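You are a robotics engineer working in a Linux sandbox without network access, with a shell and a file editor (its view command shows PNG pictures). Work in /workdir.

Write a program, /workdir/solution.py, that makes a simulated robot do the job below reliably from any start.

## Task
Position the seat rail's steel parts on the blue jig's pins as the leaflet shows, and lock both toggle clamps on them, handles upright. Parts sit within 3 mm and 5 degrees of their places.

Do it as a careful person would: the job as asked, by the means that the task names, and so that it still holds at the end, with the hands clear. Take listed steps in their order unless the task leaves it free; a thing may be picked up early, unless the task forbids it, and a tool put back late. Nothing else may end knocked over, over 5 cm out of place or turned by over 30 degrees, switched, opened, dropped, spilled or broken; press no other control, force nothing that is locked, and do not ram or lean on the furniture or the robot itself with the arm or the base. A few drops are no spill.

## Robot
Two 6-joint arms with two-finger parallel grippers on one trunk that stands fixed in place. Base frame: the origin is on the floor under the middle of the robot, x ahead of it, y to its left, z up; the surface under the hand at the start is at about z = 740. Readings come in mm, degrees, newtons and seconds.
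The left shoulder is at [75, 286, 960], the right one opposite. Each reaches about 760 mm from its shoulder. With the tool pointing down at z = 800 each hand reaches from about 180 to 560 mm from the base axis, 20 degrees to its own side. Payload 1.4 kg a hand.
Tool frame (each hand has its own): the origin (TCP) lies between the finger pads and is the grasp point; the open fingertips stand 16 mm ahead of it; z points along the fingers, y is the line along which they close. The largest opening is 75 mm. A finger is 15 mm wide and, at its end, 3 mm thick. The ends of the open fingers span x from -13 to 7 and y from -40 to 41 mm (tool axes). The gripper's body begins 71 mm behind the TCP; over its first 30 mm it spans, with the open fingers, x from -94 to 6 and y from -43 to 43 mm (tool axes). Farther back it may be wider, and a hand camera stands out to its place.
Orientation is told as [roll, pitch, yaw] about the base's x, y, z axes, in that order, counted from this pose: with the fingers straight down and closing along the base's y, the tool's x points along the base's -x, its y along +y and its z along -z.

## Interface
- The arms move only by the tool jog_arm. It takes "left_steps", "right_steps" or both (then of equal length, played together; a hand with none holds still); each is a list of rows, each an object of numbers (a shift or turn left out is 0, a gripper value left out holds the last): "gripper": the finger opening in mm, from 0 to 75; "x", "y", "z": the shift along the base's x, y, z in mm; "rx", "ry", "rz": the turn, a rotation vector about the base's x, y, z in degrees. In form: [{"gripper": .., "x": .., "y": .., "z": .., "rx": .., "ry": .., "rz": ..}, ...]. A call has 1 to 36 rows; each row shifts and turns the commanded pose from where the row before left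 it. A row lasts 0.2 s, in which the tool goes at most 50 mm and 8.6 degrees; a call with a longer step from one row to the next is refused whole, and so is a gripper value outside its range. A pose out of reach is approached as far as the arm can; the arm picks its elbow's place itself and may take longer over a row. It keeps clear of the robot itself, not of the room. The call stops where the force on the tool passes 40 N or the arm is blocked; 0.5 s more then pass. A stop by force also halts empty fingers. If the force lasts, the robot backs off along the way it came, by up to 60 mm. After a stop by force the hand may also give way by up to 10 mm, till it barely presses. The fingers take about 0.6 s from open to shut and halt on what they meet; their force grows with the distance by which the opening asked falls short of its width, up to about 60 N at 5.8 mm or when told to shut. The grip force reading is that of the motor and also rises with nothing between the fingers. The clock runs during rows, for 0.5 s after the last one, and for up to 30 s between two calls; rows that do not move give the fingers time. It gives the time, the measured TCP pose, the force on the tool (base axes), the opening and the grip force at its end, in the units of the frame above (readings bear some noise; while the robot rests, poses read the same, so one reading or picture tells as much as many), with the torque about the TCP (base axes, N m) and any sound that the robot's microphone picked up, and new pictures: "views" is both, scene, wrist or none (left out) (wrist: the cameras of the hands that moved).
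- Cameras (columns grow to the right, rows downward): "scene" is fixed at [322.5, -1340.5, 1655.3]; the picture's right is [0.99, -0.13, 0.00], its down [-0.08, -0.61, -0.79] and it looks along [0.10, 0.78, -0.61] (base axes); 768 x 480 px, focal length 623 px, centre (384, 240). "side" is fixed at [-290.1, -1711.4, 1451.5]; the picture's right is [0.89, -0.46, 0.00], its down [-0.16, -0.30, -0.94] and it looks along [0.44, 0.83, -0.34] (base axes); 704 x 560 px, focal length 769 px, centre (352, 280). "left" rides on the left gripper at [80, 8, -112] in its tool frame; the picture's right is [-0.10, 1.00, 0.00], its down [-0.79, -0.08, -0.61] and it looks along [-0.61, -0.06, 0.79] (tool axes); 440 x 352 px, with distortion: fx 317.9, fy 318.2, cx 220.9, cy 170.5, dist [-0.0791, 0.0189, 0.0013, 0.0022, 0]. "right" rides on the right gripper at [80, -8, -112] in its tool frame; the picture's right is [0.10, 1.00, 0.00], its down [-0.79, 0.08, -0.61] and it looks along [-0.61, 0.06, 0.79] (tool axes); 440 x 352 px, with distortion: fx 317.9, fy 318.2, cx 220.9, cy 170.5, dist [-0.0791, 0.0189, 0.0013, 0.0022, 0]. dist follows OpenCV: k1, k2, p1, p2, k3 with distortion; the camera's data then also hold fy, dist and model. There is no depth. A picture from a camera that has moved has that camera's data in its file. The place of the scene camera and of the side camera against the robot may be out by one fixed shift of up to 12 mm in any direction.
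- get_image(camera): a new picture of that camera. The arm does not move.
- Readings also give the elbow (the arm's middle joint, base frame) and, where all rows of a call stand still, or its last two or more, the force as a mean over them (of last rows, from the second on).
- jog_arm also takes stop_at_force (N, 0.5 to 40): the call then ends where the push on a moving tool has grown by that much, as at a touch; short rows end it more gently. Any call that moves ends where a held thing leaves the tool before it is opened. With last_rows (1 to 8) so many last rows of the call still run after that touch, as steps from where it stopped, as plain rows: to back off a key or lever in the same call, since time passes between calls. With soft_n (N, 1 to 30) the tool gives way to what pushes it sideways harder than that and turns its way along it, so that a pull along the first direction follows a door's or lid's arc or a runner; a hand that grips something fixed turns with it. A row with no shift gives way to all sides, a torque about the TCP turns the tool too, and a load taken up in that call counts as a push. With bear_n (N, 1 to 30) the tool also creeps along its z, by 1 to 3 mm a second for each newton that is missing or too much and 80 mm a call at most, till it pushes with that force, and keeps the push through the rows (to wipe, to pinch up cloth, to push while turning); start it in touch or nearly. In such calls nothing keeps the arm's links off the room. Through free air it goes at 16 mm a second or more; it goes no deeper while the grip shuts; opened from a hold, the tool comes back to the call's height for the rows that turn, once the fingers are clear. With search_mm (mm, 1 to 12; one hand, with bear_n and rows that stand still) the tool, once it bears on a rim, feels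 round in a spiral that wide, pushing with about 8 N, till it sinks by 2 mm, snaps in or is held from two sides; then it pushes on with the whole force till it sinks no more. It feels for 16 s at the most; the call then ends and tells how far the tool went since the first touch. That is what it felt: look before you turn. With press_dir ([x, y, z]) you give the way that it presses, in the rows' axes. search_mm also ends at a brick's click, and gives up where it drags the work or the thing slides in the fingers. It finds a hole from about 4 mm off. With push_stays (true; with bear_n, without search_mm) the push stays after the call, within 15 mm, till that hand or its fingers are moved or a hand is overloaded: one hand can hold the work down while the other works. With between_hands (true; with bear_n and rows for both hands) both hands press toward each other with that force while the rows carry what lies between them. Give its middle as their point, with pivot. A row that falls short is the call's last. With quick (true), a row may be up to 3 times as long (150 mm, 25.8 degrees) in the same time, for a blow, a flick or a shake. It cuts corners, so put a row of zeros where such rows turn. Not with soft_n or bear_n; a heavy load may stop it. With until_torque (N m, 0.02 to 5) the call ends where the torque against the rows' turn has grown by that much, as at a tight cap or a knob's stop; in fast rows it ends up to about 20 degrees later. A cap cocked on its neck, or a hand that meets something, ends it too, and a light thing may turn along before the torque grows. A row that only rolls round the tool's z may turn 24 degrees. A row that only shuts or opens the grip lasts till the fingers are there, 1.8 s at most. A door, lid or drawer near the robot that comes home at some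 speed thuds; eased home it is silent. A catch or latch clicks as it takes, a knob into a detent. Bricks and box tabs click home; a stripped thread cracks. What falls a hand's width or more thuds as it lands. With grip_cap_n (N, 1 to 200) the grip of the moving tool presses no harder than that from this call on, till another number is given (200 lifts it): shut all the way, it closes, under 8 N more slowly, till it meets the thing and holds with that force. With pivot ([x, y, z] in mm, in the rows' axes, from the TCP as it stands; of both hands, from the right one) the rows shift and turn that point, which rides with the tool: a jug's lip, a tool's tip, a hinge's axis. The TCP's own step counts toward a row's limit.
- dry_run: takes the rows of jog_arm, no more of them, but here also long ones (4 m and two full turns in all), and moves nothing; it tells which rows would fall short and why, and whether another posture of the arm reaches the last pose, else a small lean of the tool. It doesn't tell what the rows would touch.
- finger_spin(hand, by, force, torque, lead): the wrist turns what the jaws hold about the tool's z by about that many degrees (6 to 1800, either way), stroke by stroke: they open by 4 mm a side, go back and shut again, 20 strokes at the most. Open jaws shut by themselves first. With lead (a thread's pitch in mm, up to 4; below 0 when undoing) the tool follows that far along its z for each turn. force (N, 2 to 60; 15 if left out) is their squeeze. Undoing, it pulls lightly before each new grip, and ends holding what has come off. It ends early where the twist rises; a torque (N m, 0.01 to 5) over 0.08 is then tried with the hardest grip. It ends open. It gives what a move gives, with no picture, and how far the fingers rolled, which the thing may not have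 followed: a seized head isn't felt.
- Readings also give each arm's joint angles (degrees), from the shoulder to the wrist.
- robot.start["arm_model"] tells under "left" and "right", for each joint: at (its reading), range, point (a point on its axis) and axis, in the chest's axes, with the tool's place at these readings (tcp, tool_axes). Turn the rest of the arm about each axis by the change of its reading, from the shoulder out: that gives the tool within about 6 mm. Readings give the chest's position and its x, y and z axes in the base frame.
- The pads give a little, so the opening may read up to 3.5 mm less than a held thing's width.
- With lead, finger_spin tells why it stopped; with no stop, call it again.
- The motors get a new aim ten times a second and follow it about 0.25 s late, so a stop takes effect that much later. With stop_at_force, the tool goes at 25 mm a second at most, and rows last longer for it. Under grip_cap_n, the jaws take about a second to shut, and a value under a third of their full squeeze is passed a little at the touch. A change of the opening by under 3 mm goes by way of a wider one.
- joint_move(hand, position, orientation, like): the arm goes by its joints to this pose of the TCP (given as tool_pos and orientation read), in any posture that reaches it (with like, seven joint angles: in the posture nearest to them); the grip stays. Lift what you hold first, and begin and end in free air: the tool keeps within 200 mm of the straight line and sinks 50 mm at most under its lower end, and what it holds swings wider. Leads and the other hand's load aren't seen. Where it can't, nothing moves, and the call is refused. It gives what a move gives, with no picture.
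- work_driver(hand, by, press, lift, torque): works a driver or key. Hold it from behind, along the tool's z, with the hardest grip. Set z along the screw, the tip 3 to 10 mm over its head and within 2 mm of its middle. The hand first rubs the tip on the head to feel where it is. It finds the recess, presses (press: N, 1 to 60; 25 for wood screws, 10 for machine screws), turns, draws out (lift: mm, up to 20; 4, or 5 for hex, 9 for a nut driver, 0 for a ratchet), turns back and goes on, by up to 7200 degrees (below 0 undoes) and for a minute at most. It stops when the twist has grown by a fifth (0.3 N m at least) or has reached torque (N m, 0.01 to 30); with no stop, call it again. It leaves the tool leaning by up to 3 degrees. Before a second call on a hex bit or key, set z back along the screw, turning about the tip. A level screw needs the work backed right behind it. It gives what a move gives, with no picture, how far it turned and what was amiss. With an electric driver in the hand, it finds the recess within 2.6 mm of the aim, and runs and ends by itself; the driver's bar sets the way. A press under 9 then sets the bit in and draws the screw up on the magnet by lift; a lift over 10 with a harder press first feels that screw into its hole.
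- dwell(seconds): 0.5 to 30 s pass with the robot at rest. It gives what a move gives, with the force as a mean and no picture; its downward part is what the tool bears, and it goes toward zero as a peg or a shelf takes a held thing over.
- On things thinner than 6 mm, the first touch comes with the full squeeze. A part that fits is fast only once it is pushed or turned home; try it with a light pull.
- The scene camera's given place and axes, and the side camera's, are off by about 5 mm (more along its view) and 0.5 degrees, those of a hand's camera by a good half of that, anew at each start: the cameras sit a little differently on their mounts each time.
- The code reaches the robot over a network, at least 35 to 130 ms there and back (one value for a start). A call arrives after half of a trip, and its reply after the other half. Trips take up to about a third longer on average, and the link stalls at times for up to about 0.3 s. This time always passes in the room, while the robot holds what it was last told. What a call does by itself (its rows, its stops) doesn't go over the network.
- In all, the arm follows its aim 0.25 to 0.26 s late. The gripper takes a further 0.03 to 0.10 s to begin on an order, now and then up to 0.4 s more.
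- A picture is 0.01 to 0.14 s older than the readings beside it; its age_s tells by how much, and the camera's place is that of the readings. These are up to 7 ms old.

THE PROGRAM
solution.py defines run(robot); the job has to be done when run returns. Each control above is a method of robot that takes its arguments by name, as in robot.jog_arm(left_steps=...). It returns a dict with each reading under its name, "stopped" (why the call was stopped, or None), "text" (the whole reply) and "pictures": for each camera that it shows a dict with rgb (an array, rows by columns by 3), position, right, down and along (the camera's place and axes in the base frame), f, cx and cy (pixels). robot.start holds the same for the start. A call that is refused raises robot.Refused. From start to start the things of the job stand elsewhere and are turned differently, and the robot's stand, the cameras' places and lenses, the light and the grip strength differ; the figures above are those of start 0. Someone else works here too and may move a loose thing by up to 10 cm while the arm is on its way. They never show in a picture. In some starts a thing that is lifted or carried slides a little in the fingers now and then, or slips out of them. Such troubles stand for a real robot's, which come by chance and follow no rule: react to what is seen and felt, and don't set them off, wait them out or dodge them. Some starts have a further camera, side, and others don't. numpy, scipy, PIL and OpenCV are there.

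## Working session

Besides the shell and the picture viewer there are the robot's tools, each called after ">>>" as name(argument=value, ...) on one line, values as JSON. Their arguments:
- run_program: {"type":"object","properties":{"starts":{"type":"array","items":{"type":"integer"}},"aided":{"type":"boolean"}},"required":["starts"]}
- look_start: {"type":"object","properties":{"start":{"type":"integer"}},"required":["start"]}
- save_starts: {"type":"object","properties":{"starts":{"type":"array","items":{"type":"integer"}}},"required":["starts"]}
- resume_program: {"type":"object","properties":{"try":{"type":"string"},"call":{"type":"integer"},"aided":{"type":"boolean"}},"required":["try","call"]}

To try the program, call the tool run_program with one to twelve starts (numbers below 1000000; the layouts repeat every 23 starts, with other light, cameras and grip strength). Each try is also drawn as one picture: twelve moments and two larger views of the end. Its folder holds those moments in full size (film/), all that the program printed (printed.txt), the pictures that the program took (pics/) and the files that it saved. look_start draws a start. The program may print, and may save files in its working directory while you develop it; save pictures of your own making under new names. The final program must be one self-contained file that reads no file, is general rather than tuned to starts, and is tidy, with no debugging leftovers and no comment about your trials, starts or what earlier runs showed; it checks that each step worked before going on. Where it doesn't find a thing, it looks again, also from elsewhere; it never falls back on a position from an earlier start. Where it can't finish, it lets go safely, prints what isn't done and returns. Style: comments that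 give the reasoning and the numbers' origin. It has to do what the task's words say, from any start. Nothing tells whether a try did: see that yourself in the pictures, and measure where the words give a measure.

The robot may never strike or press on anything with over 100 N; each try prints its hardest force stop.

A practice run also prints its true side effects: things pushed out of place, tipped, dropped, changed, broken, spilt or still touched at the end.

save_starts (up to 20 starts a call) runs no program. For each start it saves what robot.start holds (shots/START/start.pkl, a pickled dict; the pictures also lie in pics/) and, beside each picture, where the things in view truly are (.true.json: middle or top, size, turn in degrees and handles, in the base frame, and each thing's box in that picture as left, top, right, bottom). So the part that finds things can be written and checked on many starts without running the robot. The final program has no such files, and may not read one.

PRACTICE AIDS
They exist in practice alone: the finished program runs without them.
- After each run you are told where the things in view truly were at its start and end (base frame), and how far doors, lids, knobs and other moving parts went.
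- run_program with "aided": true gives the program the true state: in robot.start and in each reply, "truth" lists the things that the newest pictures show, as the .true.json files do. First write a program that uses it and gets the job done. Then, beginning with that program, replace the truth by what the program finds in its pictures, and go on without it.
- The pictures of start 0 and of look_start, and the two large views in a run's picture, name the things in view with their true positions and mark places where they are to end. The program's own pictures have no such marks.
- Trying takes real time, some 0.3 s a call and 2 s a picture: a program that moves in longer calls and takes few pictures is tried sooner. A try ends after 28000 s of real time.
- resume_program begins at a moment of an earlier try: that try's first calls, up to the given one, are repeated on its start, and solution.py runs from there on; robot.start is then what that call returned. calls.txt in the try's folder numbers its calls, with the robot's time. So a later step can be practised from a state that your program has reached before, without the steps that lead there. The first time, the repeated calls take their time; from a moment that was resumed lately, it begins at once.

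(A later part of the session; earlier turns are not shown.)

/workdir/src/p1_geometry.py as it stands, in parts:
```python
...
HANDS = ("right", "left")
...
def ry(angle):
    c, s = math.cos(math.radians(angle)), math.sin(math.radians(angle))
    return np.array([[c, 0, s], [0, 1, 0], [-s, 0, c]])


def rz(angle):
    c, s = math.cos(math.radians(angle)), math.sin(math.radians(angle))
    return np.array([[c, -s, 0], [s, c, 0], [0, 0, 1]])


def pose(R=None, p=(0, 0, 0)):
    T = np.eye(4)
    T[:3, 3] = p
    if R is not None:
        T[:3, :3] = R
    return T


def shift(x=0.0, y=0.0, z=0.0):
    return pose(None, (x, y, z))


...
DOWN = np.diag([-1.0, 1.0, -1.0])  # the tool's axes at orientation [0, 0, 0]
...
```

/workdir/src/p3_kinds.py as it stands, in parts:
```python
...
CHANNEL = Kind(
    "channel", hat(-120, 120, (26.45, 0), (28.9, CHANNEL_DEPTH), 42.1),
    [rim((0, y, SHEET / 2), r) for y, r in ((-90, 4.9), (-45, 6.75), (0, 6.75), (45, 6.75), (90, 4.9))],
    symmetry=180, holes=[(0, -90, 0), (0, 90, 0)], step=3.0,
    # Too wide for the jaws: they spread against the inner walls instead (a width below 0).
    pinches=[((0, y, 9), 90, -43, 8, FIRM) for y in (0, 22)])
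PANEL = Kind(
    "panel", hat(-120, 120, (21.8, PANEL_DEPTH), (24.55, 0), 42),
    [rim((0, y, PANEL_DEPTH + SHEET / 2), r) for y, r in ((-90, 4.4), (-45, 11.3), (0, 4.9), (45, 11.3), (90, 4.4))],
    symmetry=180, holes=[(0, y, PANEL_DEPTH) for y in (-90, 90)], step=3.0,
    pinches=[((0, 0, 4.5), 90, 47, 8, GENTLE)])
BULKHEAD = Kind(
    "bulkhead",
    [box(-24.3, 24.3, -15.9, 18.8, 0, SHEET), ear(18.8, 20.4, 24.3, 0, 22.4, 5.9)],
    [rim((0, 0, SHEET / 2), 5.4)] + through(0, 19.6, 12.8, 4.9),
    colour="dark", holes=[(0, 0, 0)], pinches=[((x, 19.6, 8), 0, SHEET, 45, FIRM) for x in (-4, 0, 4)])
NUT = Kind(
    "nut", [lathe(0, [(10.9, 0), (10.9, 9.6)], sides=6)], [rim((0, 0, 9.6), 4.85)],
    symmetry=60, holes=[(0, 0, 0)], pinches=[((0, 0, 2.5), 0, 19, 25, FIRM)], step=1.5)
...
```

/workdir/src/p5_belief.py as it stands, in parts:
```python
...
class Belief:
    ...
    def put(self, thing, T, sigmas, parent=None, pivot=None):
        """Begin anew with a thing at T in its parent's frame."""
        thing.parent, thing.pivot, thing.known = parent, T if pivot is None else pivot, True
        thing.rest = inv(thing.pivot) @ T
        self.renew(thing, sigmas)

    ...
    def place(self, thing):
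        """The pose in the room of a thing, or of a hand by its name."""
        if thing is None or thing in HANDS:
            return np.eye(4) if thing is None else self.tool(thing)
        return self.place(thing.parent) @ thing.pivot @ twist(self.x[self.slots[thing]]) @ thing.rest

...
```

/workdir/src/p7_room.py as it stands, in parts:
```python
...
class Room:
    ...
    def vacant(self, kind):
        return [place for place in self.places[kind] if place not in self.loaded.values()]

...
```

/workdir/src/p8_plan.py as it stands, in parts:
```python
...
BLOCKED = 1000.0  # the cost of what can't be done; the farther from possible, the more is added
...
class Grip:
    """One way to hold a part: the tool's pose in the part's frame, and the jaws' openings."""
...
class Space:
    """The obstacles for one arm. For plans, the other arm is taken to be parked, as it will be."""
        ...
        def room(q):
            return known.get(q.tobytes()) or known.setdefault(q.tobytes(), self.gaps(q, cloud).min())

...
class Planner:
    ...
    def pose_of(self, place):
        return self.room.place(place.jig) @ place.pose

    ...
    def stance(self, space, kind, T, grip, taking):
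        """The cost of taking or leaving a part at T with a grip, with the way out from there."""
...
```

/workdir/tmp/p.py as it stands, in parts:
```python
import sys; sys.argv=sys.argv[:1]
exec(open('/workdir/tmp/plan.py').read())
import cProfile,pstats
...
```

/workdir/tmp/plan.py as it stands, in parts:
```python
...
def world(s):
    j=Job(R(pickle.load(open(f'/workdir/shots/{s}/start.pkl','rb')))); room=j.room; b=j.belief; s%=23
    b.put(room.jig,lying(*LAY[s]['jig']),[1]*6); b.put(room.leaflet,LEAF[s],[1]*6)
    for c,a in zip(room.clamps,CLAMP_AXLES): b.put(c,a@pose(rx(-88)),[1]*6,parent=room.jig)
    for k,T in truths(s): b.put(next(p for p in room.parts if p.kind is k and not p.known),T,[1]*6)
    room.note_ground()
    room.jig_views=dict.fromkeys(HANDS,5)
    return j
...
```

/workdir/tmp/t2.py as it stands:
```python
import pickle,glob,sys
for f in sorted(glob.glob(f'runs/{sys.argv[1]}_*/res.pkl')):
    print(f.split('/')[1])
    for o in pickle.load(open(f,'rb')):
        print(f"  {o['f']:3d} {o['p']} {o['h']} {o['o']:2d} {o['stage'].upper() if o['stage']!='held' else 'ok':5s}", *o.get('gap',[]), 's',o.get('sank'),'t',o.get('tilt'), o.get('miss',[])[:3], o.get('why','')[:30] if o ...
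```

>>> run_program(starts=[10,26,19,33,49,42], aided=true)

```text
start 10: the program ran to its end; ended at 987 s after 359 calls; force stops 0; side effects: none; picture: runs/034_start10/film.png
truly, at the start (base frame, mm): deep rail channel middle [358.0, 92.0, 753.0], turned 75.0 degrees; shallow closing panel middle [286.0, -630.0, 748.0], turned 85.0 degrees; dark bulkhead middle [274.0, -382.0, 751.0], turned -86.0 degrees; weld nut middle [203.0, -7.0, 745.0], turned -28.0 degrees; seat bracket middle [617.0, -13.0, 759.0], turned 42.0 degrees; dark bulkhead middle [284.0, -241.0, 751.0], turned 48.0 degrees; weld nut middle [201.0, -197.0, 745.0], turned -141.0 degrees; seat bracket middle [392.0, -548.0, 759.0], turned 116.0 degrees; belt bracket middle [268.0, -165.0, 757.0], turned -166.0 degrees; yellow toggle clamp arm middle [432.0, -409.0, 891.0], turned to 88.0 degrees (shut -3.0, open 91.0); yellow toggle clamp middle [432.0, -473.0, 851.0], turned to 88.0 degrees (shut 0.0, open 88.0); red toggle clamp arm middle [432.0, -90.0, 891.0], turned to 88.0 degrees (shut -3.0, open 91.0); red toggle clamp middle [432.0, -27.0, 851.0], turned to 88.0 degrees (shut 0.0, open 88.0)
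truly, at the end (base frame, mm): deep rail channel middle [358.0, 92.0, 753.0], turned 75.0 degrees; shallow closing panel middle [279.0, -640.0, 748.0], turned 87.0 degrees; dark bulkhead middle [274.0, -382.0, 751.0], turned -86.0 degrees; weld nut middle [203.0, -7.0, 745.0], turned -28.0 degrees; seat bracket middle [617.0, -13.0, 759.0], turned 42.0 degrees; dark bulkhead middle [284.0, -241.0, 751.0], turned 48.0 degrees; weld nut middle [201.0, -197.0, 745.0], turned -141.0 degrees; seat bracket middle [392.0, -548.0, 759.0], turned 116.0 degrees; belt bracket middle [268.0, -165.0, 757.0], turned -166.0 degrees; yellow toggle clamp middle [432.0, -473.0, 851.0], turned to 88.0 degrees (shut 0.0, open 88.0); yellow toggle clamp arm middle [432.0, -409.0, 891.0], turned to 88.0 degrees (shut -3.0, open 91.0)
truly, parts that move: yellow toggle clamp arm turns from -3 (shut) to 91 (open) degrees: 88 at the start, 88 to 88 on the way, 88 at the end; yellow toggle clamp turns from 0 (shut) to 88 (open) degrees: 88 at the start, 88 to 88 on the way, 88 at the end; red toggle clamp arm turns from -3 (shut) to 91 (open) degrees: 88 at the start, 88 to 88 on the way, 88 at the end; red toggle clamp turns from 0 (shut) to 88 (open) degrees: 88 at the start, 88 to 88 on the way, 88 at the end
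{('right', False): np.float64(1.0938352721777957), ('right', True): np.float64(0.09519306720092782), ('left', False): np.float64(1073.0531256184686), ('left', True): np.float64(1073.0531256184686)}

start 26: the program ran to its end; ended at 1037 s after 368 calls; force stops 0; side effects: none; picture: runs/034_start26/film.png
truly, at the start (base frame, mm): deep rail channel middle [313.0, 16.0, 753.0], turned -91.0 degrees; shallow closing panel middle [319.0, -491.0, 748.0], turned -91.0 degrees; dark bulkhead middle [376.0, -215.0, 751.0], turned -139.0 degrees; weld nut middle [285.0, -310.0, 745.0], turned -166.0 degrees; seat bracket middle [596.0, 82.0, 759.0], turned 61.0 degrees; dark bulkhead middle [266.0, -196.0, 751.0], turned 35.0 degrees; weld nut middle [400.0, 31.0, 745.0], turned -17.0 degrees; seat bracket middle [460.0, -486.0, 759.0], turned -63.0 degrees; belt bracket middle [355.0, -324.0, 757.0], turned -69.0 degrees; yellow toggle clamp arm middle [482.0, -359.0, 891.0], turned to 88.0 degrees (shut -3.0, open 91.0); red toggle clamp arm middle [482.0, -40.0, 891.0], turned to 88.0 degrees (shut -3.0, open 91.0); red toggle clamp middle [482.0, 23.0, 851.0], turned to 88.0 degrees (shut 0.0, open 88.0); yellow toggle clamp middle [482.0, -423.0, 851.0], turned to 88.0 degrees (shut 0.0, open 88.0); leaflet middle [717.0, -317.0, 873.0], turned -93.0 degrees
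truly, at the end (base frame, mm): deep rail channel middle [313.0, 16.0, 753.0], turned -91.0 degrees; shallow closing panel middle [326.0, -566.0, 748.0], turned -91.0 degrees; dark bulkhead middle [376.0, -215.0, 751.0], turned -139.0 degrees; weld nut middle [285.0, -310.0, 745.0], turned -166.0 degrees; seat bracket middle [596.0, 82.0, 759.0], turned 61.0 degrees; dark bulkhead middle [266.0, -196.0, 751.0], turned 35.0 degrees; weld nut middle [400.0, 31.0, 745.0], turned -17.0 degrees; seat bracket middle [460.0, -486.0, 759.0], turned -63.0 degrees; belt bracket middle [355.0, -324.0, 757.0], turned -69.0 degrees; yellow toggle clamp middle [482.0, -423.0, 851.0], turned to 88.0 degrees (shut 0.0, open 88.0); yellow toggle clamp arm middle [482.0, -359.0, 891.0], turned to 88.0 degrees (shut -3.0, open 91.0)
truly, parts that move: yellow toggle clamp arm turns from -3 (shut) to 91 (open) degrees: 88 at the start, 88 to 88 on the way, 88 at the end; red toggle clamp arm turns from -3 (shut) to 91 (open) degrees: 88 at the start, 88 to 88 on the way, 88 at the end; red toggle clamp turns from 0 (shut) to 88 (open) degrees: 88 at the start, 88 to 88 on the way, 88 at the end; yellow toggle clamp turns from 0 (shut) to 88 (open) degrees: 88 at the start, 88 to 88 on the way, 88 at the end
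{('right', False): np.float64(1.0186468876792085), ('right', True): np.float64(0.06945832677485637), ('left', False): np.float64(1073.328329854383), ('left', True): np.float64(1073.328329854383)}

start 19: the program ran to its end; ended at 1293 s after 424 calls; force stops 0; side effects: none; picture: runs/034_start19/film.png
truly, at the start (base frame, mm): deep rail channel middle [351.0, 122.0, 753.0], turned -3.0 degrees; shallow closing panel middle [395.0, -522.0, 748.0], turned 68.0 degrees; dark bulkhead middle [602.0, 111.0, 751.0], turned 71.0 degrees; weld nut middle [376.0, -71.0, 745.0], turned 105.0 degrees; seat bracket middle [464.0, 240.0, 759.0], turned -133.0 degrees; dark bulkhead middle [279.0, -179.0, 751.0], turned 112.0 degrees; weld nut middle [268.0, -3.0, 745.0], turned -24.0 degrees; seat bracket middle [572.0, -515.0, 759.0], turned 161.0 degrees; belt bracket middle [315.0, -345.0, 757.0], turned 157.0 degrees; red toggle clamp middle [482.0, 73.0, 851.0], turned to 88.0 degrees (shut 0.0, open 88.0); red toggle clamp arm middle [482.0, 9.0, 891.0], turned to 88.0 degrees (shut -3.0, open 91.0); yellow toggle clamp arm middle [482.0, -309.0, 891.0], turned to 88.0 degrees (shut -3.0, open 91.0); yellow toggle clamp middle [482.0, -373.0, 851.0], turned to 88.0 degrees (shut 0.0, open 88.0)
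truly, at the end (base frame, mm): deep rail channel middle [351.0, 122.0, 753.0], turned -3.0 degrees; shallow closing panel middle [309.0, -461.0, 748.0], turned 90.0 degrees; dark bulkhead middle [602.0, 111.0, 751.0], turned 71.0 degrees; weld nut middle [376.0, -71.0, 745.0], turned 105.0 degrees; seat bracket middle [464.0, 240.0, 759.0], turned -133.0 degrees; dark bulkhead middle [279.0, -179.0, 751.0], turned 112.0 degrees; weld nut middle [268.0, -3.0, 745.0], turned -24.0 degrees; seat bracket middle [572.0, -515.0, 759.0], turned 161.0 degrees; belt bracket middle [317.0, -224.0, 757.0], turned -131.0 degrees; yellow toggle clamp middle [482.0, -373.0, 851.0], turned to 88.0 degrees (shut 0.0, open 88.0); yellow toggle clamp arm middle [482.0, -309.0, 891.0], turned to 88.0 degrees (shut -3.0, open 91.0); red toggle clamp middle [482.0, 73.0, 851.0], turned to 88.0 degrees (shut 0.0, open 88.0)
truly, parts that move: red toggle clamp turns from 0 (shut) to 88 (open) degrees: 88 at the start, 88 to 88 on the way, 88 at the end; red toggle clamp arm turns from -3 (shut) to 91 (open) degrees: 88 at the start, 88 to 88 on the way, 88 at the end; yellow toggle clamp arm turns from -3 (shut) to 91 (open) degrees: 88 at the start, 88 to 88 on the way, 88 at the end; yellow toggle clamp turns from 0 (shut) to 88 (open) degrees: 88 at the start, 88 to 88 on the way, 88 at the end
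{('right', False): np.float64(1.0736792157928894), ('right', True): np.float64(0.09850401672131731), ('left', False): np.float64(1072.9355868426765), ('left', True): np.float64(1072.9355868426765)}

start 33: the program ran to its end; ended at 1312 s after 423 calls; force stops 0; side effects: none; picture: runs/034_start33/film.png
truly, at the start (base frame, mm): deep rail channel middle [358.0, 92.0, 753.0], turned 74.0 degrees; shallow closing panel middle [286.0, -630.0, 748.0], turned 85.0 degrees; dark bulkhead middle [274.0, -382.0, 751.0], turned -86.0 degrees; seat bracket middle [616.0, -14.0, 759.0], turned 42.0 degrees; dark bulkhead middle [284.0, -241.0, 751.0], turned 48.0 degrees; weld nut middle [201.0, -197.0, 745.0], turned -141.0 degrees; seat bracket middle [392.0, -548.0, 759.0], turned 116.0 degrees; belt bracket middle [268.0, -165.0, 757.0], turned -166.0 degrees; yellow toggle clamp arm middle [432.0, -409.0, 891.0], turned to 88.0 degrees (shut -3.0, open 91.0); red toggle clamp arm middle [432.0, -91.0, 891.0], turned to 88.0 degrees (shut -3.0, open 91.0); yellow toggle clamp middle [432.0, -473.0, 851.0], turned to 88.0 degrees (shut 0.0, open 88.0); red toggle clamp middle [432.0, -27.0, 851.0], turned to 88.0 degrees (shut 0.0, open 88.0); leaflet middle [691.0, -368.0, 873.0], turned -96.0 degrees
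truly, at the end (base frame, mm): deep rail channel middle [358.0, 92.0, 753.0], turned 74.0 degrees; shallow closing panel middle [271.0, -642.0, 748.0], turned 85.0 degrees; dark bulkhead middle [274.0, -382.0, 751.0], turned -86.0 degrees; weld nut middle [203.0, -7.0, 745.0], turned -28.0 degrees; seat bracket middle [616.0, -14.0, 759.0], turned 42.0 degrees; dark bulkhead middle [284.0, -241.0, 751.0], turned 48.0 degrees; seat bracket middle [392.0, -548.0, 759.0], turned 116.0 degrees; belt bracket middle [268.0, -165.0, 757.0], turned -166.0 degrees; yellow toggle clamp middle [432.0, -473.0, 851.0], turned to 88.0 degrees (shut 0.0, open 88.0); yellow toggle clamp arm middle [432.0, -409.0, 891.0], turned to 88.0 degrees (shut -3.0, open 91.0)
truly, parts that move: yellow toggle clamp arm turns from -3 (shut) to 91 (open) degrees: 88 at the start, 88 to 88 on the way, 88 at the end; red toggle clamp arm turns from -3 (shut) to 91 (open) degrees: 88 at the start, 88 to 88 on the way, 88 at the end; yellow toggle clamp turns from 0 (shut) to 88 (open) degrees: 88 at the start, 88 to 88 on the way, 88 at the end; red toggle clamp turns from 0 (shut) to 88 (open) degrees: 88 at the start, 88 to 88 on the way, 88 at the end
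{('right', False): np.float64(1.0086736226233746), ('right', True): np.float64(0.08813812806136391), ('left', False): np.float64(1073.079195207998), ('left', True): np.float64(1073.079195207998)}

start 49: the program ran to its end; ended at 1314 s after 420 calls; force stops 0; side effects: none; picture: runs/034_start49/film.png
truly, at the start (base frame, mm): deep rail channel middle [313.0, 16.0, 753.0], turned -91.0 degrees; shallow closing panel middle [319.0, -491.0, 748.0], turned -91.0 degrees; dark bulkhead middle [376.0, -215.0, 751.0], turned -139.0 degrees; weld nut middle [285.0, -310.0, 745.0], turned -166.0 degrees; seat bracket middle [596.0, 82.0, 759.0], turned 61.0 degrees; dark bulkhead middle [266.0, -196.0, 751.0], turned 35.0 degrees; weld nut middle [400.0, 31.0, 745.0], turned -17.0 degrees; seat bracket middle [460.0, -486.0, 759.0], turned -63.0 degrees; belt bracket middle [355.0, -324.0, 757.0], turned -69.0 degrees; red toggle clamp arm middle [482.0, -41.0, 891.0], turned to 88.0 degrees (shut -3.0, open 91.0); yellow toggle clamp arm middle [482.0, -359.0, 891.0], turned to 88.0 degrees (shut -3.0, open 91.0); red toggle clamp middle [482.0, 23.0, 851.0], turned to 88.0 degrees (shut 0.0, open 88.0); yellow toggle clamp middle [482.0, -423.0, 851.0], turned to 88.0 degrees (shut 0.0, open 88.0); leaflet middle [717.0, -317.0, 873.0], turned -93.0 degrees
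truly, at the end (base frame, mm): deep rail channel middle [313.0, 16.0, 753.0], turned -91.0 degrees; shallow closing panel middle [265.0, -519.0, 748.0], turned -91.0 degrees; dark bulkhead middle [376.0, -215.0, 751.0], turned -139.0 degrees; weld nut middle [285.0, -310.0, 745.0], turned -166.0 degrees; seat bracket middle [596.0, 82.0, 759.0], turned 61.0 degrees; dark bulkhead middle [266.0, -196.0, 751.0], turned 35.0 degrees; weld nut middle [400.0, 31.0, 745.0], turned -17.0 degrees; seat bracket middle [460.0, -486.0, 759.0], turned -63.0 degrees; belt bracket middle [355.0, -324.0, 757.0], turned -69.0 degrees; yellow toggle clamp middle [482.0, -423.0, 851.0], turned to 88.0 degrees (shut 0.0, open 88.0); yellow toggle clamp arm middle [482.0, -359.0, 891.0], turned to 88.0 degrees (shut -3.0, open 91.0)
truly, parts that move: red toggle clamp arm turns from -3 (shut) to 91 (open) degrees: 88 at the start, 88 to 88 on the way, 88 at the end; yellow toggle clamp arm turns from -3 (shut) to 91 (open) degrees: 88 at the start, 88 to 88 on the way, 88 at the end; red toggle clamp turns from 0 (shut) to 88 (open) degrees: 88 at the start, 88 to 88 on the way, 88 at the end; yellow toggle clamp turns from 0 (shut) to 88 (open) degrees: 88 at the start, 88 to 88 on the way, 88 at the end
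{('right', False): np.float64(1.0210428970502887), ('right', True): np.float64(0.0712141447225676), ('left', False): np.float64(1073.4316407340687), ('left', True): np.float64(1073.4316407340687)}

start 42: the program ran to its end; ended at 1051 s after 370 calls; force stops 0; side effects: none; picture: runs/034_start42/film.png
truly, at the start (base frame, mm): deep rail channel middle [351.0, 122.0, 753.0], turned -3.0 degrees; shallow closing panel middle [395.0, -522.0, 748.0], turned 68.0 degrees; dark bulkhead middle [602.0, 111.0, 751.0], turned 71.0 degrees; weld nut middle [376.0, -71.0, 745.0], turned 105.0 degrees; seat bracket middle [464.0, 240.0, 759.0], turned -133.0 degrees; dark bulkhead middle [279.0, -179.0, 751.0], turned 112.0 degrees; weld nut middle [268.0, -3.0, 745.0], turned -24.0 degrees; seat bracket middle [572.0, -514.0, 759.0], turned 161.0 degrees; belt bracket middle [315.0, -345.0, 757.0], turned 157.0 degrees; red toggle clamp middle [482.0, 73.0, 851.0], turned to 88.0 degrees (shut 0.0, open 88.0); red toggle clamp arm middle [482.0, 10.0, 891.0], turned to 88.0 degrees (shut -3.0, open 91.0); yellow toggle clamp arm middle [482.0, -309.0, 891.0], turned to 88.0 degrees (shut -3.0, open 91.0); yellow toggle clamp middle [482.0, -373.0, 851.0], turned to 88.0 degrees (shut 0.0, open 88.0)
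truly, at the end (base frame, mm): deep rail channel middle [351.0, 122.0, 753.0], turned -3.0 degrees; shallow closing panel middle [385.0, -575.0, 748.0], turned 70.0 degrees; dark bulkhead middle [602.0, 111.0, 751.0], turned 71.0 degrees; weld nut middle [376.0, -71.0, 745.0], turned 105.0 degrees; seat bracket middle [464.0, 240.0, 759.0], turned -133.0 degrees; dark bulkhead middle [279.0, -179.0, 751.0], turned 112.0 degrees; weld nut middle [268.0, -3.0, 745.0], turned -24.0 degrees; seat bracket middle [572.0, -514.0, 759.0], turned 161.0 degrees; belt bracket middle [315.0, -345.0, 757.0], turned 157.0 degrees; yellow toggle clamp middle [482.0, -373.0, 851.0], turned to 88.0 degrees (shut 0.0, open 88.0); yellow toggle clamp arm middle [482.0, -309.0, 891.0], turned to 88.0 degrees (shut -3.0, open 91.0); red toggle clamp middle [482.0, 73.0, 851.0], turned to 88.0 degrees (shut 0.0, open 88.0)
truly, parts that move: red toggle clamp turns from 0 (shut) to 88 (open) degrees: 88 at the start, 88 to 88 on the way, 88 at the end; red toggle clamp arm turns from -3 (shut) to 91 (open) degrees: 88 at the start, 88 to 88 on the way, 88 at the end; yellow toggle clamp arm turns from -3 (shut) to 91 (open) degrees: 88 at the start, 88 to 88 on the way, 88 at the end; yellow toggle clamp turns from 0 (shut) to 88 (open) degrees: 88 at the start, 88 to 88 on the way, 88 at the end
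{('right', False): np.float64(1.0687134103365592), ('right', True): np.float64(0.09723113109184416), ('left', False): np.float64(1073.615747033001), ('left', True): np.float64(1073.615747033001)}
```

```bash
cd /workdir; python3 tmp/t2.py 034
```

```text
034_start10
  200 W 4.5  0 LIFT  48.1 s None t None [1.5, -0.3, 0.0] 
   30 W 4.5  0 LIFT  48.6 s None t None [0.7, -0.1, -0.4] 
  200 A 3.3  0 ok    71.0 69.9 69.9 69.9 69.5 69.5 s 2.4 t 4 [0.4, 0.1, -0.7] 
  200 T 1.7  0 LIFT  44.0 s None t None [0.8, 0.2, 0.3] 
  200 A 4.5  6 ok    70.8 69.9 69.9 69.8 69.8 69.8 s 3.0 t 5 [-0.2, -0.2, 0.8] 
  200 T 2.7  0 LIFT  44.4 s None t None [0.0, 0.1, 0.5] 
   25 A 3.3  0 WAY   71.5 70.4 s None t None [-0.5, 0.2, 0.0] 
   22 W 4.5  0 ok    48.2 48.2 48.2 48.2 48.2 48.2 s 0.9 t 0 [-0.4, 0.7, -1.1] 
  200 T 3.7  0 LIFT  45.2 s None t None [-0.3, 1.0, 0.6] 
  200 A 3.3  0 ok    71.0 69.8 69.7 69.7 69.7 69.6 s 2.6 t 5 [-0.5, -0.6, -0.2] 
   38 W 4.5  0 LIFT  48.1 s None t None [0.2, 0.5, -0.4] 
   25 A 4.5  6 ok    71.6 70.1 70.1 70.1 70.0 70.0 s 3.6 t 4 [0.0, -0.4, 0.6] 
   30 W 4.5  0 LIFT  47.4 s None t None [-1.3, 1.4, -1.4] 
  200 A 5.5 12 ok    70.7 70.1 70.0 70.0 70.0 70.0 s 2.8 t 5 [-0.2, -0.4, 0.6] 
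   25 T 2.2  0 COME  s None t None [-0.3, -0.9, -0.8] stopped in row 5 (right hand):
034_start19
  200 W 4.5  0 ok    47.9 47.9 47.9 47.9 47.8 47.8 s 0.9 t 0 [0.2, -1.0, -0.2] 
   30 W 4.5  0 ok    47.5 47.8 45.5 45.5 45.5 45.5 s 5.8 t 1 [-0.2, 0.2, -1.6] 
  200 A 3.3  0 ok    71.2 69.7 69.7 69.7 69.7 69.7 s 2.2 t 8 [-0.6, -0.2, -0.3] 
  200 T 1.7  0 WAY   44.1 44.1 s None t None [-0.0, -0.7, 0.1] 
  200 A 4.5  6 ok    70.9 69.8 69.8 69.8 69.8 69.7 s 1.8 t 6 [-0.4, 0.3, 0.2] 
  200 T 2.7  0 ok    44.2 44.2 44.2 44.2 44.2 44.2 s 0.3 t 0 [-0.1, -0.1, -0.3] 
   25 A 3.3  0 ok    71.3 70.3 70.3 69.9 69.9 69.9 s 2.0 t 5 [-0.8, -0.2, -0.3] 
   22 W 4.5  0 WAY2  48.2 48.2 48.2 48.2 s None t None [0.9, -0.2, -0.7] 
  200 T 3.7  0 WAY   44.6 44.6 s None t None [-0.5, 0.0, -0.8] 
  200 A 3.3  0 ok    71.1 69.9 69.8 69.8 69.8 69.8 s 2.4 t 9 [-0.2, 0.3, 0.2] 
   38 W 4.5  0 WAY   48.0 48.0 s None t None [0.8, -0.9, -0.2] 
   25 A 4.5  6 ok    71.5 71.5 71.4 70.2 70.2 70.2 s 2.1 t 7 [0.7, -0.1, -0.0] 
   30 W 4.5  0 WAY   48.0 48.0 s None t None [0.4, 0.2, -0.5] 
  200 A 5.5 12 ok    70.5 70.5 70.9 70.9 70.9 70.9 s 0.9 t 1 [-0.1, -0.2, 0.5] 
   25 T 2.2  0 ok    44.5 44.5 44.5 44.5 44.5 44.5 s 0.9 t 0 [-0.1, -0.3, -0.2] 
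034_start26
  200 W 4.5  0 LIFT  47.8 s None t None [-0.1, -0.1, 0.4] 
   30 W 4.5  0 ok    48.5 48.3 48.2 48.2 48.2 48.2 s 0.3 t 1 [0.1, 0.2, 0.1] 
  200 A 3.3  0 ok    71.2 70.0 69.7 69.7 69.7 69.6 s 1.6 t 8 [0.7, 0.5, -0.1] 
  200 T 1.7  0 LIFT  44.1 s None t None [-0.6, 0.5, -0.1] 
  200 A 4.5  6 ok    71.0 70.2 69.6 69.6 69.6 69.6 s 1.5 t 8 [0.7, 0.3, 0.4] 
  200 T 2.7  0 LIFT  44.4 s None t None [0.8, -0.8, 0.6] 
   25 A 3.3  0 LIFT  71.3 s None t None [-0.8, 0.0, -0.3] 
   22 W 4.5  0 WAY1  48.6 48.3 48.3 s None t None [0.1, -0.2, -0.2] 
  200 T 3.7  0 LIFT  45.0 s None t None [0.6, 0.8, 0.1] 
  200 A 3.3  0 ok    71.4 69.9 69.9 69.9 69.9 69.9 s 2.3 t 8 [-0.3, -0.3, 0.4] 
   38 W 4.5  0 LIFT  48.0 s None t None [-0.7, 0.8, -1.2] 
   25 A 4.5  6 ok    71.4 70.0 70.0 69.9 69.9 69.9 s 2.2 t 6 [0.4, 0.2, -0.3] 
   30 W 4.5  0 ok    48.2 48.1 48.1 48.1 48.1 48.1 s 0.4 t 1 [-0.2, 0.2, -0.6] 
  200 A 5.5 12 ok    71.3 70.3 70.3 70.3 70.3 70.3 s 2.3 t 5 [0.4, 0.8, 0.5] 
   25 T 2.2  0 WAY   44.9 44.8 s None t None [-0.4, 0.1, 0.6] 
034_start33
  200 W 4.5  0 ok    47.8 47.8 47.8 47.8 47.8 47.8 s 0.5 t 0 [1.0, 0.3, -1.0] 
   30 W 4.5  0 ok    48.1 48.1 48.1 48.1 48.1 48.1 s 0.9 t 1 [0.6, 0.4, -0.4] 
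  200 A 3.3  0 ok    71.1 69.9 69.8 69.8 69.8 69.8 s 2.1 t 9 [0.1, 0.4, -0.3] 
  200 T 1.7  0 ok    44.2 44.2 44.2 44.2 44.2 44.2 s 0.4 t 0 [-0.4, -0.5, -0.0] 
  200 A 4.5  6 ok    71.3 70.4 70.3 70.3 70.2 70.2 s 1.8 t 8 [0.2, -0.8, 0.4] 
  200 T 2.7  0 ok    44.2 44.2 44.2 44.2 44.2 44.2 s 0.9 t 0 [0.4, -0.3, -0.5] 
   25 A 3.3  0 ok    71.1 70.2 70.1 70.1 70.1 70.1 s 1.9 t 7 [0.2, -0.8, -0.7] 
   22 W 4.5  0 ok    48.5 48.5 48.5 48.5 48.5 48.5 s 0.3 t 0 [0.5, -0.0, -0.7] 
  200 T 3.7  0 ok    44.5 44.5 44.5 44.5 44.5 44.5 s 0.5 t 0 [-0.1, -0.5, -0.8] 
  200 A 3.3  0 COME  s None t None [] the right arm won't come to re
   38 W 4.5  0 ok    48.1 48.1 48.1 48.1 48.1 48.1 s 0.5 t 0 [1.0, -0.5, -0.3] 
   25 A 4.5  6 COME  s None t None [] the right arm won't come to re
   30 W 4.5  0 ok    48.2 48.2 48.2 48.2 48.2 48.2 s 1.0 t 0 [-0.4, 0.8, -0.2] 
  200 A 5.5 12 ok    70.5 70.4 70.4 70.4 70.2 70.2 s 1.1 t 1 [-0.1, 0.9, -0.4] 
   25 T 2.2  0 ok    44.6 44.6 44.6 44.6 44.6 44.6 s 0.9 t 0 [-0.9, 0.4, -0.1] 
034_start42
  200 W 4.5  0 LIFT  47.9 s None t None [0.1, -0.4, -0.2] 
   30 W 4.5  0 ok    47.6 47.6 47.6 47.6 47.6 47.6 s 1.0 t 0 [-0.3, -0.4, -1.5] 
  200 A 3.3  0 ok    70.7 70.1 69.7 69.7 69.6 69.6 s 2.3 t 7 [0.3, 0.3, 0.2] 
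  200 T 1.7  0 LIFT  43.9 s None t None [-0.7, -0.0, 0.3] 
  200 A 4.5  6 ok    70.4 69.6 69.8 69.8 69.8 69.8 s 1.4 t 4 [0.2, -0.2, -0.6] 
  200 T 2.7  0 LIFT  43.9 s None t None [-0.4, 0.6, -0.4] 
   25 A 3.3  0 ok    72.0 70.0 69.9 69.9 69.9 69.9 s 4.4 t 6 [0.7, -0.1, 0.4] 
   22 W 4.5  0 ok    48.3 48.3 48.3 48.2 48.2 48.2 s 1.5 t 0 [-0.5, 0.8, -0.3] 
  200 T 3.7  0 LIFT  44.5 s None t None [0.3, -0.1, -0.2] 
  200 A 3.3  0 ok    70.3 70.1 69.9 69.8 69.8 69.8 s 2.7 t 5 [-0.3, -0.3, -0.2] 
   38 W 4.5  0 WAY1  48.1 48.1 48.1 s None t None [0.7, -1.4, 0.3] 
   25 A 4.5  6 ok    71.3 70.2 70.2 70.1 70.1 70.1 s 1.7 t 5 [0.3, 0.6, -0.3] 
   30 W 4.5  0 WAY3  48.1 47.7 47.7 47.7 47.7 s None t None [-0.1, 0.5, -0.6] 
  200 A 5.5 12 ok    70.4 69.6 69.5 69.5 69.5 69.5 s 2.3 t 5 [0.8, 0.0, 0.2] 
   25 T 2.2  0 LIFT  43.8 s None t None [0.2, 0.0, -0.3] 
034_start49
  200 W 4.5  0 COME  s None t None [] the right arm won't come to re
   30 W 4.5  0 ok    48.4 48.4 48.4 48.4 48.4 48.4 s 0.3 t 1 [-0.4, 0.8, -0.9] 
  200 A 3.3  0 ok    71.4 69.7 69.7 69.7 69.7 69.7 s 2.1 t 10 [0.2, 0.5, 0.1] 
  200 T 1.7  0 ok    44.0 44.0 44.0 44.0 44.0 44.0 s -0.4 t 1 [-0.3, -0.1, 0.2] 
  200 A 4.5  6 ok    71.1 69.9 69.9 69.7 69.7 69.7 s 2.1 t 8 [0.0, 0.2, 0.0] 
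  200 T 2.7  0 ok    44.4 44.4 44.4 44.4 44.4 44.4 s 0.1 t 1 [-0.5, 0.0, -0.7] 
   25 A 3.3  0 ok    72.0 70.1 70.0 70.0 70.0 70.0 s 2.3 t 9 [0.7, 0.7, 0.3] 
   22 W 4.5  0 ok    48.5 48.5 48.5 48.5 48.1 48.1 s 0.4 t 1 [-0.3, 0.1, -0.7] 
  200 T 3.7  0 ok    44.8 44.8 44.8 44.8 44.8 44.8 s 0.3 t 1 [-0.7, -0.0, -0.5] 
  200 A 3.3  0 ok    71.5 69.9 69.4 69.4 69.4 69.4 s 2.4 t 10 [0.4, 0.7, 0.5] 
   38 W 4.5  0 ok    48.0 48.0 48.0 48.0 48.0 48.0 s 0.7 t 1 [-1.1, 0.5, -0.8] 
   25 A 4.5  6 ok    71.2 70.2 70.2 70.2 70.2 70.2 s 0.9 t 6 [-0.7, -0.5, -0.3] 
   30 W 4.5  0 ok    48.0 48.0 48.0 48.0 48.0 48.0 s 0.8 t 1 [-0.5, -0.1, -0.8] 
  200 A 5.5 12 ok    70.6 70.6 70.6 70.5 70.5 70.5 s 0.2 t 1 [0.3, 0.4, 0.1] 
   25 T 2.2  0 ok    45.1 45.1 45.1 45.1 45.1 45.1 s 0.1 t 1 [0.0, -0.5, 0.2] 
```

```bash
cd /workdir; cat tmp/plan.py; cat dev/replay.py; cat dev/ed.py; cat dev/lg; ls shots; cat tmp/e10.py | head -30
```

```text
exec(open('/workdir/dev/replay.py').read())
LEAF=pickle.load(open('/workdir/tmp/leaf.pkl','rb'))
class R:
    def __init__(s,d): s.start=d
    def get_image(s,camera): return {'pictures':{camera:s.start['pictures'][camera]}}
def world(s):
    j=Job(R(pickle.load(open(f'/workdir/shots/{s}/start.pkl','rb')))); room=j.room; b=j.belief; s%=23
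    b.put(room.jig,lying(*LAY[s]['jig']),[1]*6); b.put(room.leaflet,LEAF[s],[1]*6)
    for c,a in zip(room.clamps,CLAMP_AXLES): b.put(c,a@pose(rx(-88)),[1]*6,parent=room.jig)
    for k,T in truths(s): b.put(next(p for p in room.parts if p.kind is k and not p.known),T,[1]*6)
    room.note_ground()
    room.jig_views=dict.fromkeys(HANDS,5)
    return j
def gd(g):
    return f"p{-math.degrees(math.asin(g.pose[2,0])):.0f}"+('' if np.allclose(g.coming,g.pose) else 's%d,%d,%d'%(*untwist(inv(g.pose)@g.coming)[[5,3]],math.degrees(math.acos(g.way[2]))))+('w' if abs(g.width)>49 else '')
if __name__=='__main__' and len(sys.argv)>1:
  for s in map(int,sys.argv[1:]):
    j=world(s); room=j.room; out=[]; t=time.time(); loaded=[]
    for kind,spots in STEPS:
        for it in range(10):
            if not room.vacant(kind): break
            todo=[p for p in room.loose() if p.kind is kind]; t1=time.time()
            try: c,p,h,g,pl=j.planner.next_move(todo)
            except Setback:
                for p,pl in zip(todo,room.vacant(kind)):
                    out.append(f"**{kind.name[:4]}{room.place(p)[:2,3].round()}**"); j.belief.put(p,pl.pose,[1]*6,parent=room.jig); room.loaded[p]=pl
                break
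            j.belief.put(p,pl.pose,[1]*6,parent=pl.jig)
            out.append(f"{p.kind.name[:2]}{h[0].upper()}{c:.0f}{gd(g)}{'' if pl.jig else '>'}"+(f'({time.time()-t1:.0f}s)' if time.time()-t1>10 else ''))
            if pl.jig: room.loaded[p]=min(room.places[kind],key=lambda o:apart(o.pose,pl.pose))
    for c,a in zip(room.clamps,CLAMP_AXLES):
        try: h,arc=j.planner.swing(c,a); out.append(h[0].upper()); j.belief.put(c,a,[1]*6,parent=room.jig)
        except Setback: out.append('**clamp**')
    print(s,f'{time.time()-t:.0f}s',*out,flush=True)
# load the Job as it was before a picture:  job,d = state('011_start3',106)
exec(open('/workdir/dev/env.py').read())
RESUME=None
_h=open('/workdir/dev/hooks.py').read()
exec(_h[:_h.index('_look = Room.look')]); exec(_h[_h.index('def _lenses'):_h.index('def run(robot)')])
class Stub:
    def __init__(s,d): s.d=d
    def get_image(s,camera): return {'pictures':{camera:s.d['picture']}}
def state(run,call):
    d=pickle.load(open(f'/workdir/runs/{run}/ov/{call:04d}.pkl','rb')); r=Stub(d); job=_loads(d['before'],r); _lenses(job,r); _D.truth=d['truth']
    room=job.room; things=[room.jig,room.leaflet]+room.clamps+room.parts; d['doubts']={things[i]:x for i,x in d['doubts']}
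    return job,d
import glob as _g
def _file(text):
    fs=[f for f in sorted(_g.glob('/workdir/src/p*.py')) if text in open(f).read()]
    if len(fs)!=1: print('EDIT FAILED',len(fs),repr(text[:90])); return None
    return fs[0]
def sub(old, new):
    fn=_file(old)
    if fn:
        s=open(fn).read()
        if s.count(old)!=1: print('EDIT AMBIGUOUS',repr(old[:90])); return
        open(fn,'w').write(s.replace(old,new))
def between(a, b, new):
    fn=_file(a)
    if fn:
        s=open(fn).read(); i=s.index(a); j=s.find(b,i) if b else len(s)
        if j<0 or s.count(a)!=1: print('EDIT END FAILED',repr(a[:60]),repr(b)); return
        open(fn,'w').write(s[:i]+new+s[j:])
#!/bin/bash
# lg RUN FROM TO [exclude regex]
awk -v a=${2:-0} -v b=${3:-99999} '{ if (match($0,/^\[ *[0-9]+/)) n=substr($0,2,RLENGTH-1)+0; if (n>=a && n<=b) print }' /workdir/runs/$1/dev.txt | grep -v -E "${4:-nudge|travel|look_at|survey|slide|settle}" | sed -E 's/ \([0-9]+ calls, cpu [0-9]\.[0-9]\)//; s/sag\[.*//; s/ +/ /g; s/\[ /[/g; s/\. / /g; s/ [0-9]+s\]/]/' | cut -c1-${W:-170}
0
1
10
11
12
13
14
15
16
17
18
19
2
20
21
22
23
24
25
26
27
28
29
3
30
31
32
33
34
35
36
37
38
39
4
5
6
7
8
9
exec(open('/workdir/dev/ed.py').read())
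sub("unit(J[:, 1]) ** 2", "unit(J[:, :3])[:, 1] ** 2")
sub("FIRM, GENTLE = 160.0, 23.0", "FIRM, GENTLE = 200.0, 23.0")
sub("# Newtons. Sloping walls", "# Limits for the grip, in newtons. Sloping walls")
sub("grip_cap_n=float(force)", "grip_cap_n=min(force, FIRM)")
```

```bash
cd /workdir; cat > tmp/a1.py <<'E'
_a=sys.argv if 'sys' in globals() else None
import sys; A=sys.argv; sys.argv=A[:1]
exec(open('/workdir/tmp/plan.py').read())
def mk(flip,pitch):
    c,s=math.cos(math.radians(pitch)),math.sin(math.radians(pitch)); h=3+12*s
    back=max(h-14.4*s,0); front=h*s/c; width=front+14.4*c+back*math.tan(math.radians(43-pitch))
    g=Grip(shift(0,0,15.4-h)@pose(rz(flip))@shift(-(width/2-front))@pose(ry(-pitch)@DOWN)@shift(-6.7,0,-16.2),70); g.wide=g.free=75
    return g
for s in range(23):
    j=world(s); room=j.room; part=next(p for p in room.parts if p.kind is PANEL); T=room.place(part)
    for p in room.parts:
        if p.kind in (CHANNEL,BULKHEAD,NUT):
            pl=room.vacant(p.kind)[0]; j.belief.put(p,pl.pose,[1]*6,parent=room.jig); room.loaded[p]=pl
    out=[]
    for where,X,taking in (('pick',T,True),('jig',j.planner.pose_of(room.places[PANEL][0]),False)):
        out.append(where)
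        for hand in HANDS:
            sp=Space(room,hand,skip=[part]); best=[]
            for flip in (0,180):
                c=[(j.planner.stance(sp,PANEL,X,mk(flip,p),taking),p) for p in (0,6,12,18)]
                ok=[f'{p}' for cc,p in c if cc<BLOCKED]
                if ok: best.append(f"{hand[0].upper()}({','.join(ok)}:{min(c)[0]:.0f})")
            out+=best
    print(s,T[:2,3].round(),round(math.degrees(math.atan2(T[1,1],T[0,1])))%180,room.place(room.jig)[:2,3].round(),*out,flush=True)
E
OMP_NUM_THREADS=1 python3 tmp/a1.py; OMP_NUM_THREADS=1 timeout 500 python3 tmp/plan.py 0 1 2 3 4 5 6 7 8 9 10 11 > tmp/pl_a.txt & OMP_NUM_THREADS=1 timeout 500 python3 tmp/plan.py 12 13 14 15 16 17 18 19 21 22 > tmp/pl_b.txt; wait; cat tmp/pl_a.txt tmp/pl_b.txt
```

```text
0 [ 405. -606.] 86 [ 532. -200.] pick R(0,6,12,18:0) jig R(6,12,18:0)
1 [ 421. -528.] 110 [ 532. -200.] pick R(0,6,12,18:0) jig R(6,12,18:0)
2 [ 349. -655.] 72 [ 432. -250.] pick R(0,6,12,18:0) jig R(0,6,12,18:0)
3 [ 319. -491.] 89 [ 482. -200.] pick R(0,6,12,18:0) jig R(0,6,12,18:0)
4 [ 329. -451.] 119 [ 482. -200.] pick R(0,6,12,18:0) jig R(0,6,12,18:0)
5 [ 291. -204.] 64 [432. 200.] pick R(0,6:0) jig L(0,6,12,18:0)
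6 [ 347. -444.] 91 [ 532. -150.] pick R(0,6,12,18:0) jig R(12,18:0)
7 [ 354. -471.] 84 [ 532. -200.] pick R(0,6,12,18:0) jig R(6,12,18:0)
8 [ 318. -213.] 114 [482.  50.] pick R(0,6,12,18:0) jig L(6,12,18:0)
9 [ 296. -435.] 88 [ 482. -200.] pick R(0,6:0) jig R(0,6,12,18:0)
10 [ 286. -630.] 85 [ 432. -250.] pick R(0,6,12,18:0) jig R(0,6,12,18:0)
11 [ 425. -539.] 99 [ 532. -200.] pick R(0,6,12,18:0) jig R(6,12,18:0)
12 [ 334. -278.] 89 [ 532. -100.] pick R(0,6,12,18:0) jig R(12,18:1)
13 [ 328. -380.] 85 [ 482. -150.] pick R(0,6,12,18:0) jig R(0,6,12,18:0)
14 [ 334. -542.] 78 [ 482. -250.] pick R(0,6,12,18:0) jig R(0,6,12,18:0)
15 [ 324. -494.] 98 [ 482. -200.] pick R(0,6,12,18:0) jig R(0,6,12,18:0)
16 [ 379. -346.] 108 [ 532. -100.] pick R(0,6,12,18:0) jig R(12,18:1)
17 [ 282. -442.] 77 [ 482. -150.] pick R(0:2) jig R(0,6,12,18:0)
18 [ 437. -519.] 178 [ 532. -100.] pick R(0,6,12,18:0) jig R(12,18:1)
19 [ 395. -522.] 68 [ 482. -150.] pick R(0,6,12,18:0) jig R(0,6,12,18:0)
20 [ 745. -328.] 136 [588.  22.] pick jig
21 [ 324. -370.] 93 [482. -50.] pick R(0,6,12,18:0) jig R(6,12,18:0)
22 [ 250. -347.] 119 [382. -50.] pick jig R(0,6,12,18:0) L(6,12,18:0)
0 38s seL8p-0> chL18p10> chR8p20 buR3p20 buR3p20 nuR9p10 nuR10p30 paR3p-0 seR2p30 seR16p-22s-9,3,0w>(11s) seR2p20 beR9p-0> beR2p10 R R
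1 23s chR2p-0 buR3p20 buL12p-20> buR3p20 nuR9p10 nuR9p10 paR3p-0 seR3p30 seL9p20> seR2p20 beR6p-10w R R
2 19s chR1p-0 buR9p-10 buR12p-20> buR3p20 nuR11p10 nuR11p10 paR3p-0 seR6p50 seR6p-10w beR2p-0 R R
3 19s chR1p-0 buR3p20 buR3p20 nuR10p10 nuR20p10> nuR9p10 paR3p-0 seR4p40 seL12p30> seR2p30 beR5p-10w R R
4 27s chL11p-0> chR4p-10 buR3p20 buL10p-0> buR3p20 nuR9p10 nuR13p10 paR3p-0 seR2p-0 seL19p50w> seR2p30 beR2p10 R R
5 34s chL1p-0 buL3p20 buL10p-0> buL3p20 nuL20p-10> nuL9p10 nuR23p-20> nuL10p10 paR13p-0> paL3p-0 seL1p10 seR3p40 beL5p-0w L L
6 22s chL9p-0> chR2p-0 buR3p20 buR10p-10> buR3p20 nuR10p30 nuL20p-0> nuR10p30 paR4p-10 seR3p30 seL4p50 beR3p20 R R
7 28s chR8p20 buR3p20 buL10p-0> buR3p20 nuR22p-10> nuR10p10 nuR25p50> nuR9p10 paR3p-0 seR2p20 seR3p40 beR2p10 R R
8 43s chL6p10 buL3p20 buR29p45s-28,-30,44>(18s) buL7p-0 nuL9p10 nuL21p20> nuL10p30 paR15p-0> paL6p-10 seR2p20 seL9p10> seL2p10 beR14p-0> beL3p20 L R
9 32s chR1p-0 buR3p20 buR3p20 nuR13p30 nuL24p-18s-5,2,0>(12s) nuR9p10 paR3p-0 seR2p30 seL11p30> seR2p20 beR9p-0> beR2p10 R R
10 52s chR4p10 buR4p10 buR12p1s32,0,0(17s) nuR22p-30> nuR9p10 nuR23p-36s2,-1,1>(18s) nuR10p10 paR3p-0 seR2p-10 seL6p50 beR2p-0 R R
11 34s chR4p-0 buR3p20 buL12p40> buR3p20 nuR9p10 nuL27p-23s16,-6,2>(14s) nuR9p10 paR3p-0 seR2p30 seL9p20> seR2p20 beR2p20 R R
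12 34s chL10p-0> chR3p-0 buL5p40 buL14p40> buR4p20 nuR9p10 nuL20p-0> nuR10p30 paR4p-0 seL3p40 seR12p-30> seR2p10 beR18p31s-10,-6,0w>(15s) beR3p20 L R
13 44s chR4p10 buR3p20 buL10p20> buR3p20 nuR21p-0> nuR10p10 nuR24p-31s0,0,19>(16s) nuR10p10 paR3p-0 seR3p20 seL9p-0> seR1p10 beR5p-0w R R
14 24s chR1p-0 buR4p30 buR5p-0 nuR10p10 nuR23p-30> nuR10p10 paR3p-0 seR2p30 seL16p30w> seR2p30 beR6p-10w R R
15 26s chR1p-0 buR3p20 buL10p20> buR3p20 nuR21p-10> nuR9p10 nuR23p50> nuR9p10 paR3p-0 seR2p30 seR4p50 beR2p10 R R
16 26s chL12p-0> chR5p-10 buR3p30 buR6p10 nuR10p30 nuL21p-10> nuR10p30 paR4p-0 seR3p40 **seat[733. 117.]** beR2p20 L R
17 29s chL11p-0> chR2p-0 buR3p20 buL4p30 nuR9p10 nuR11p30 paR3p-0 seR1p10 seL9p20> seR1p10 beR9p-0w R R
18 25s chR3p-0 buR4p30 buL13p40> buR3p20 nuR11p30 nuL20p-0> nuR10p10 paR4p-0 seR4p30 seL10p40> seR2p20 beR3p20 L R
19 36s chR8p20 buL4p40 buR10p-10> buR3p20 nuR10p30 nuR11p10 paR3p-0 seL8p-0> seR1p10 seR14p30w> seR1p10 beR2p10 R R
21 29s chL13p-0> chR5p-10 buR3p20 buR5p-0 nuL22p10> nuR10p10 nuR22p30> nuR10p30 paR6p-10 seR2p20 seR2p30 beR12p-10w L R
22 119s chL15p-14s0,0,4>(12s) chL4p10 buR14p-21s-9,3,2>(46s) buR3p20 buR21p-35s-7,17,10>(22s) buR4p10 nuR11p10 nuL30p-36s4,-12,7>(16s) nuR12p30 paR15p-0> paR5p-0 seR1p10 seL2p30 beL2p10 L R
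```

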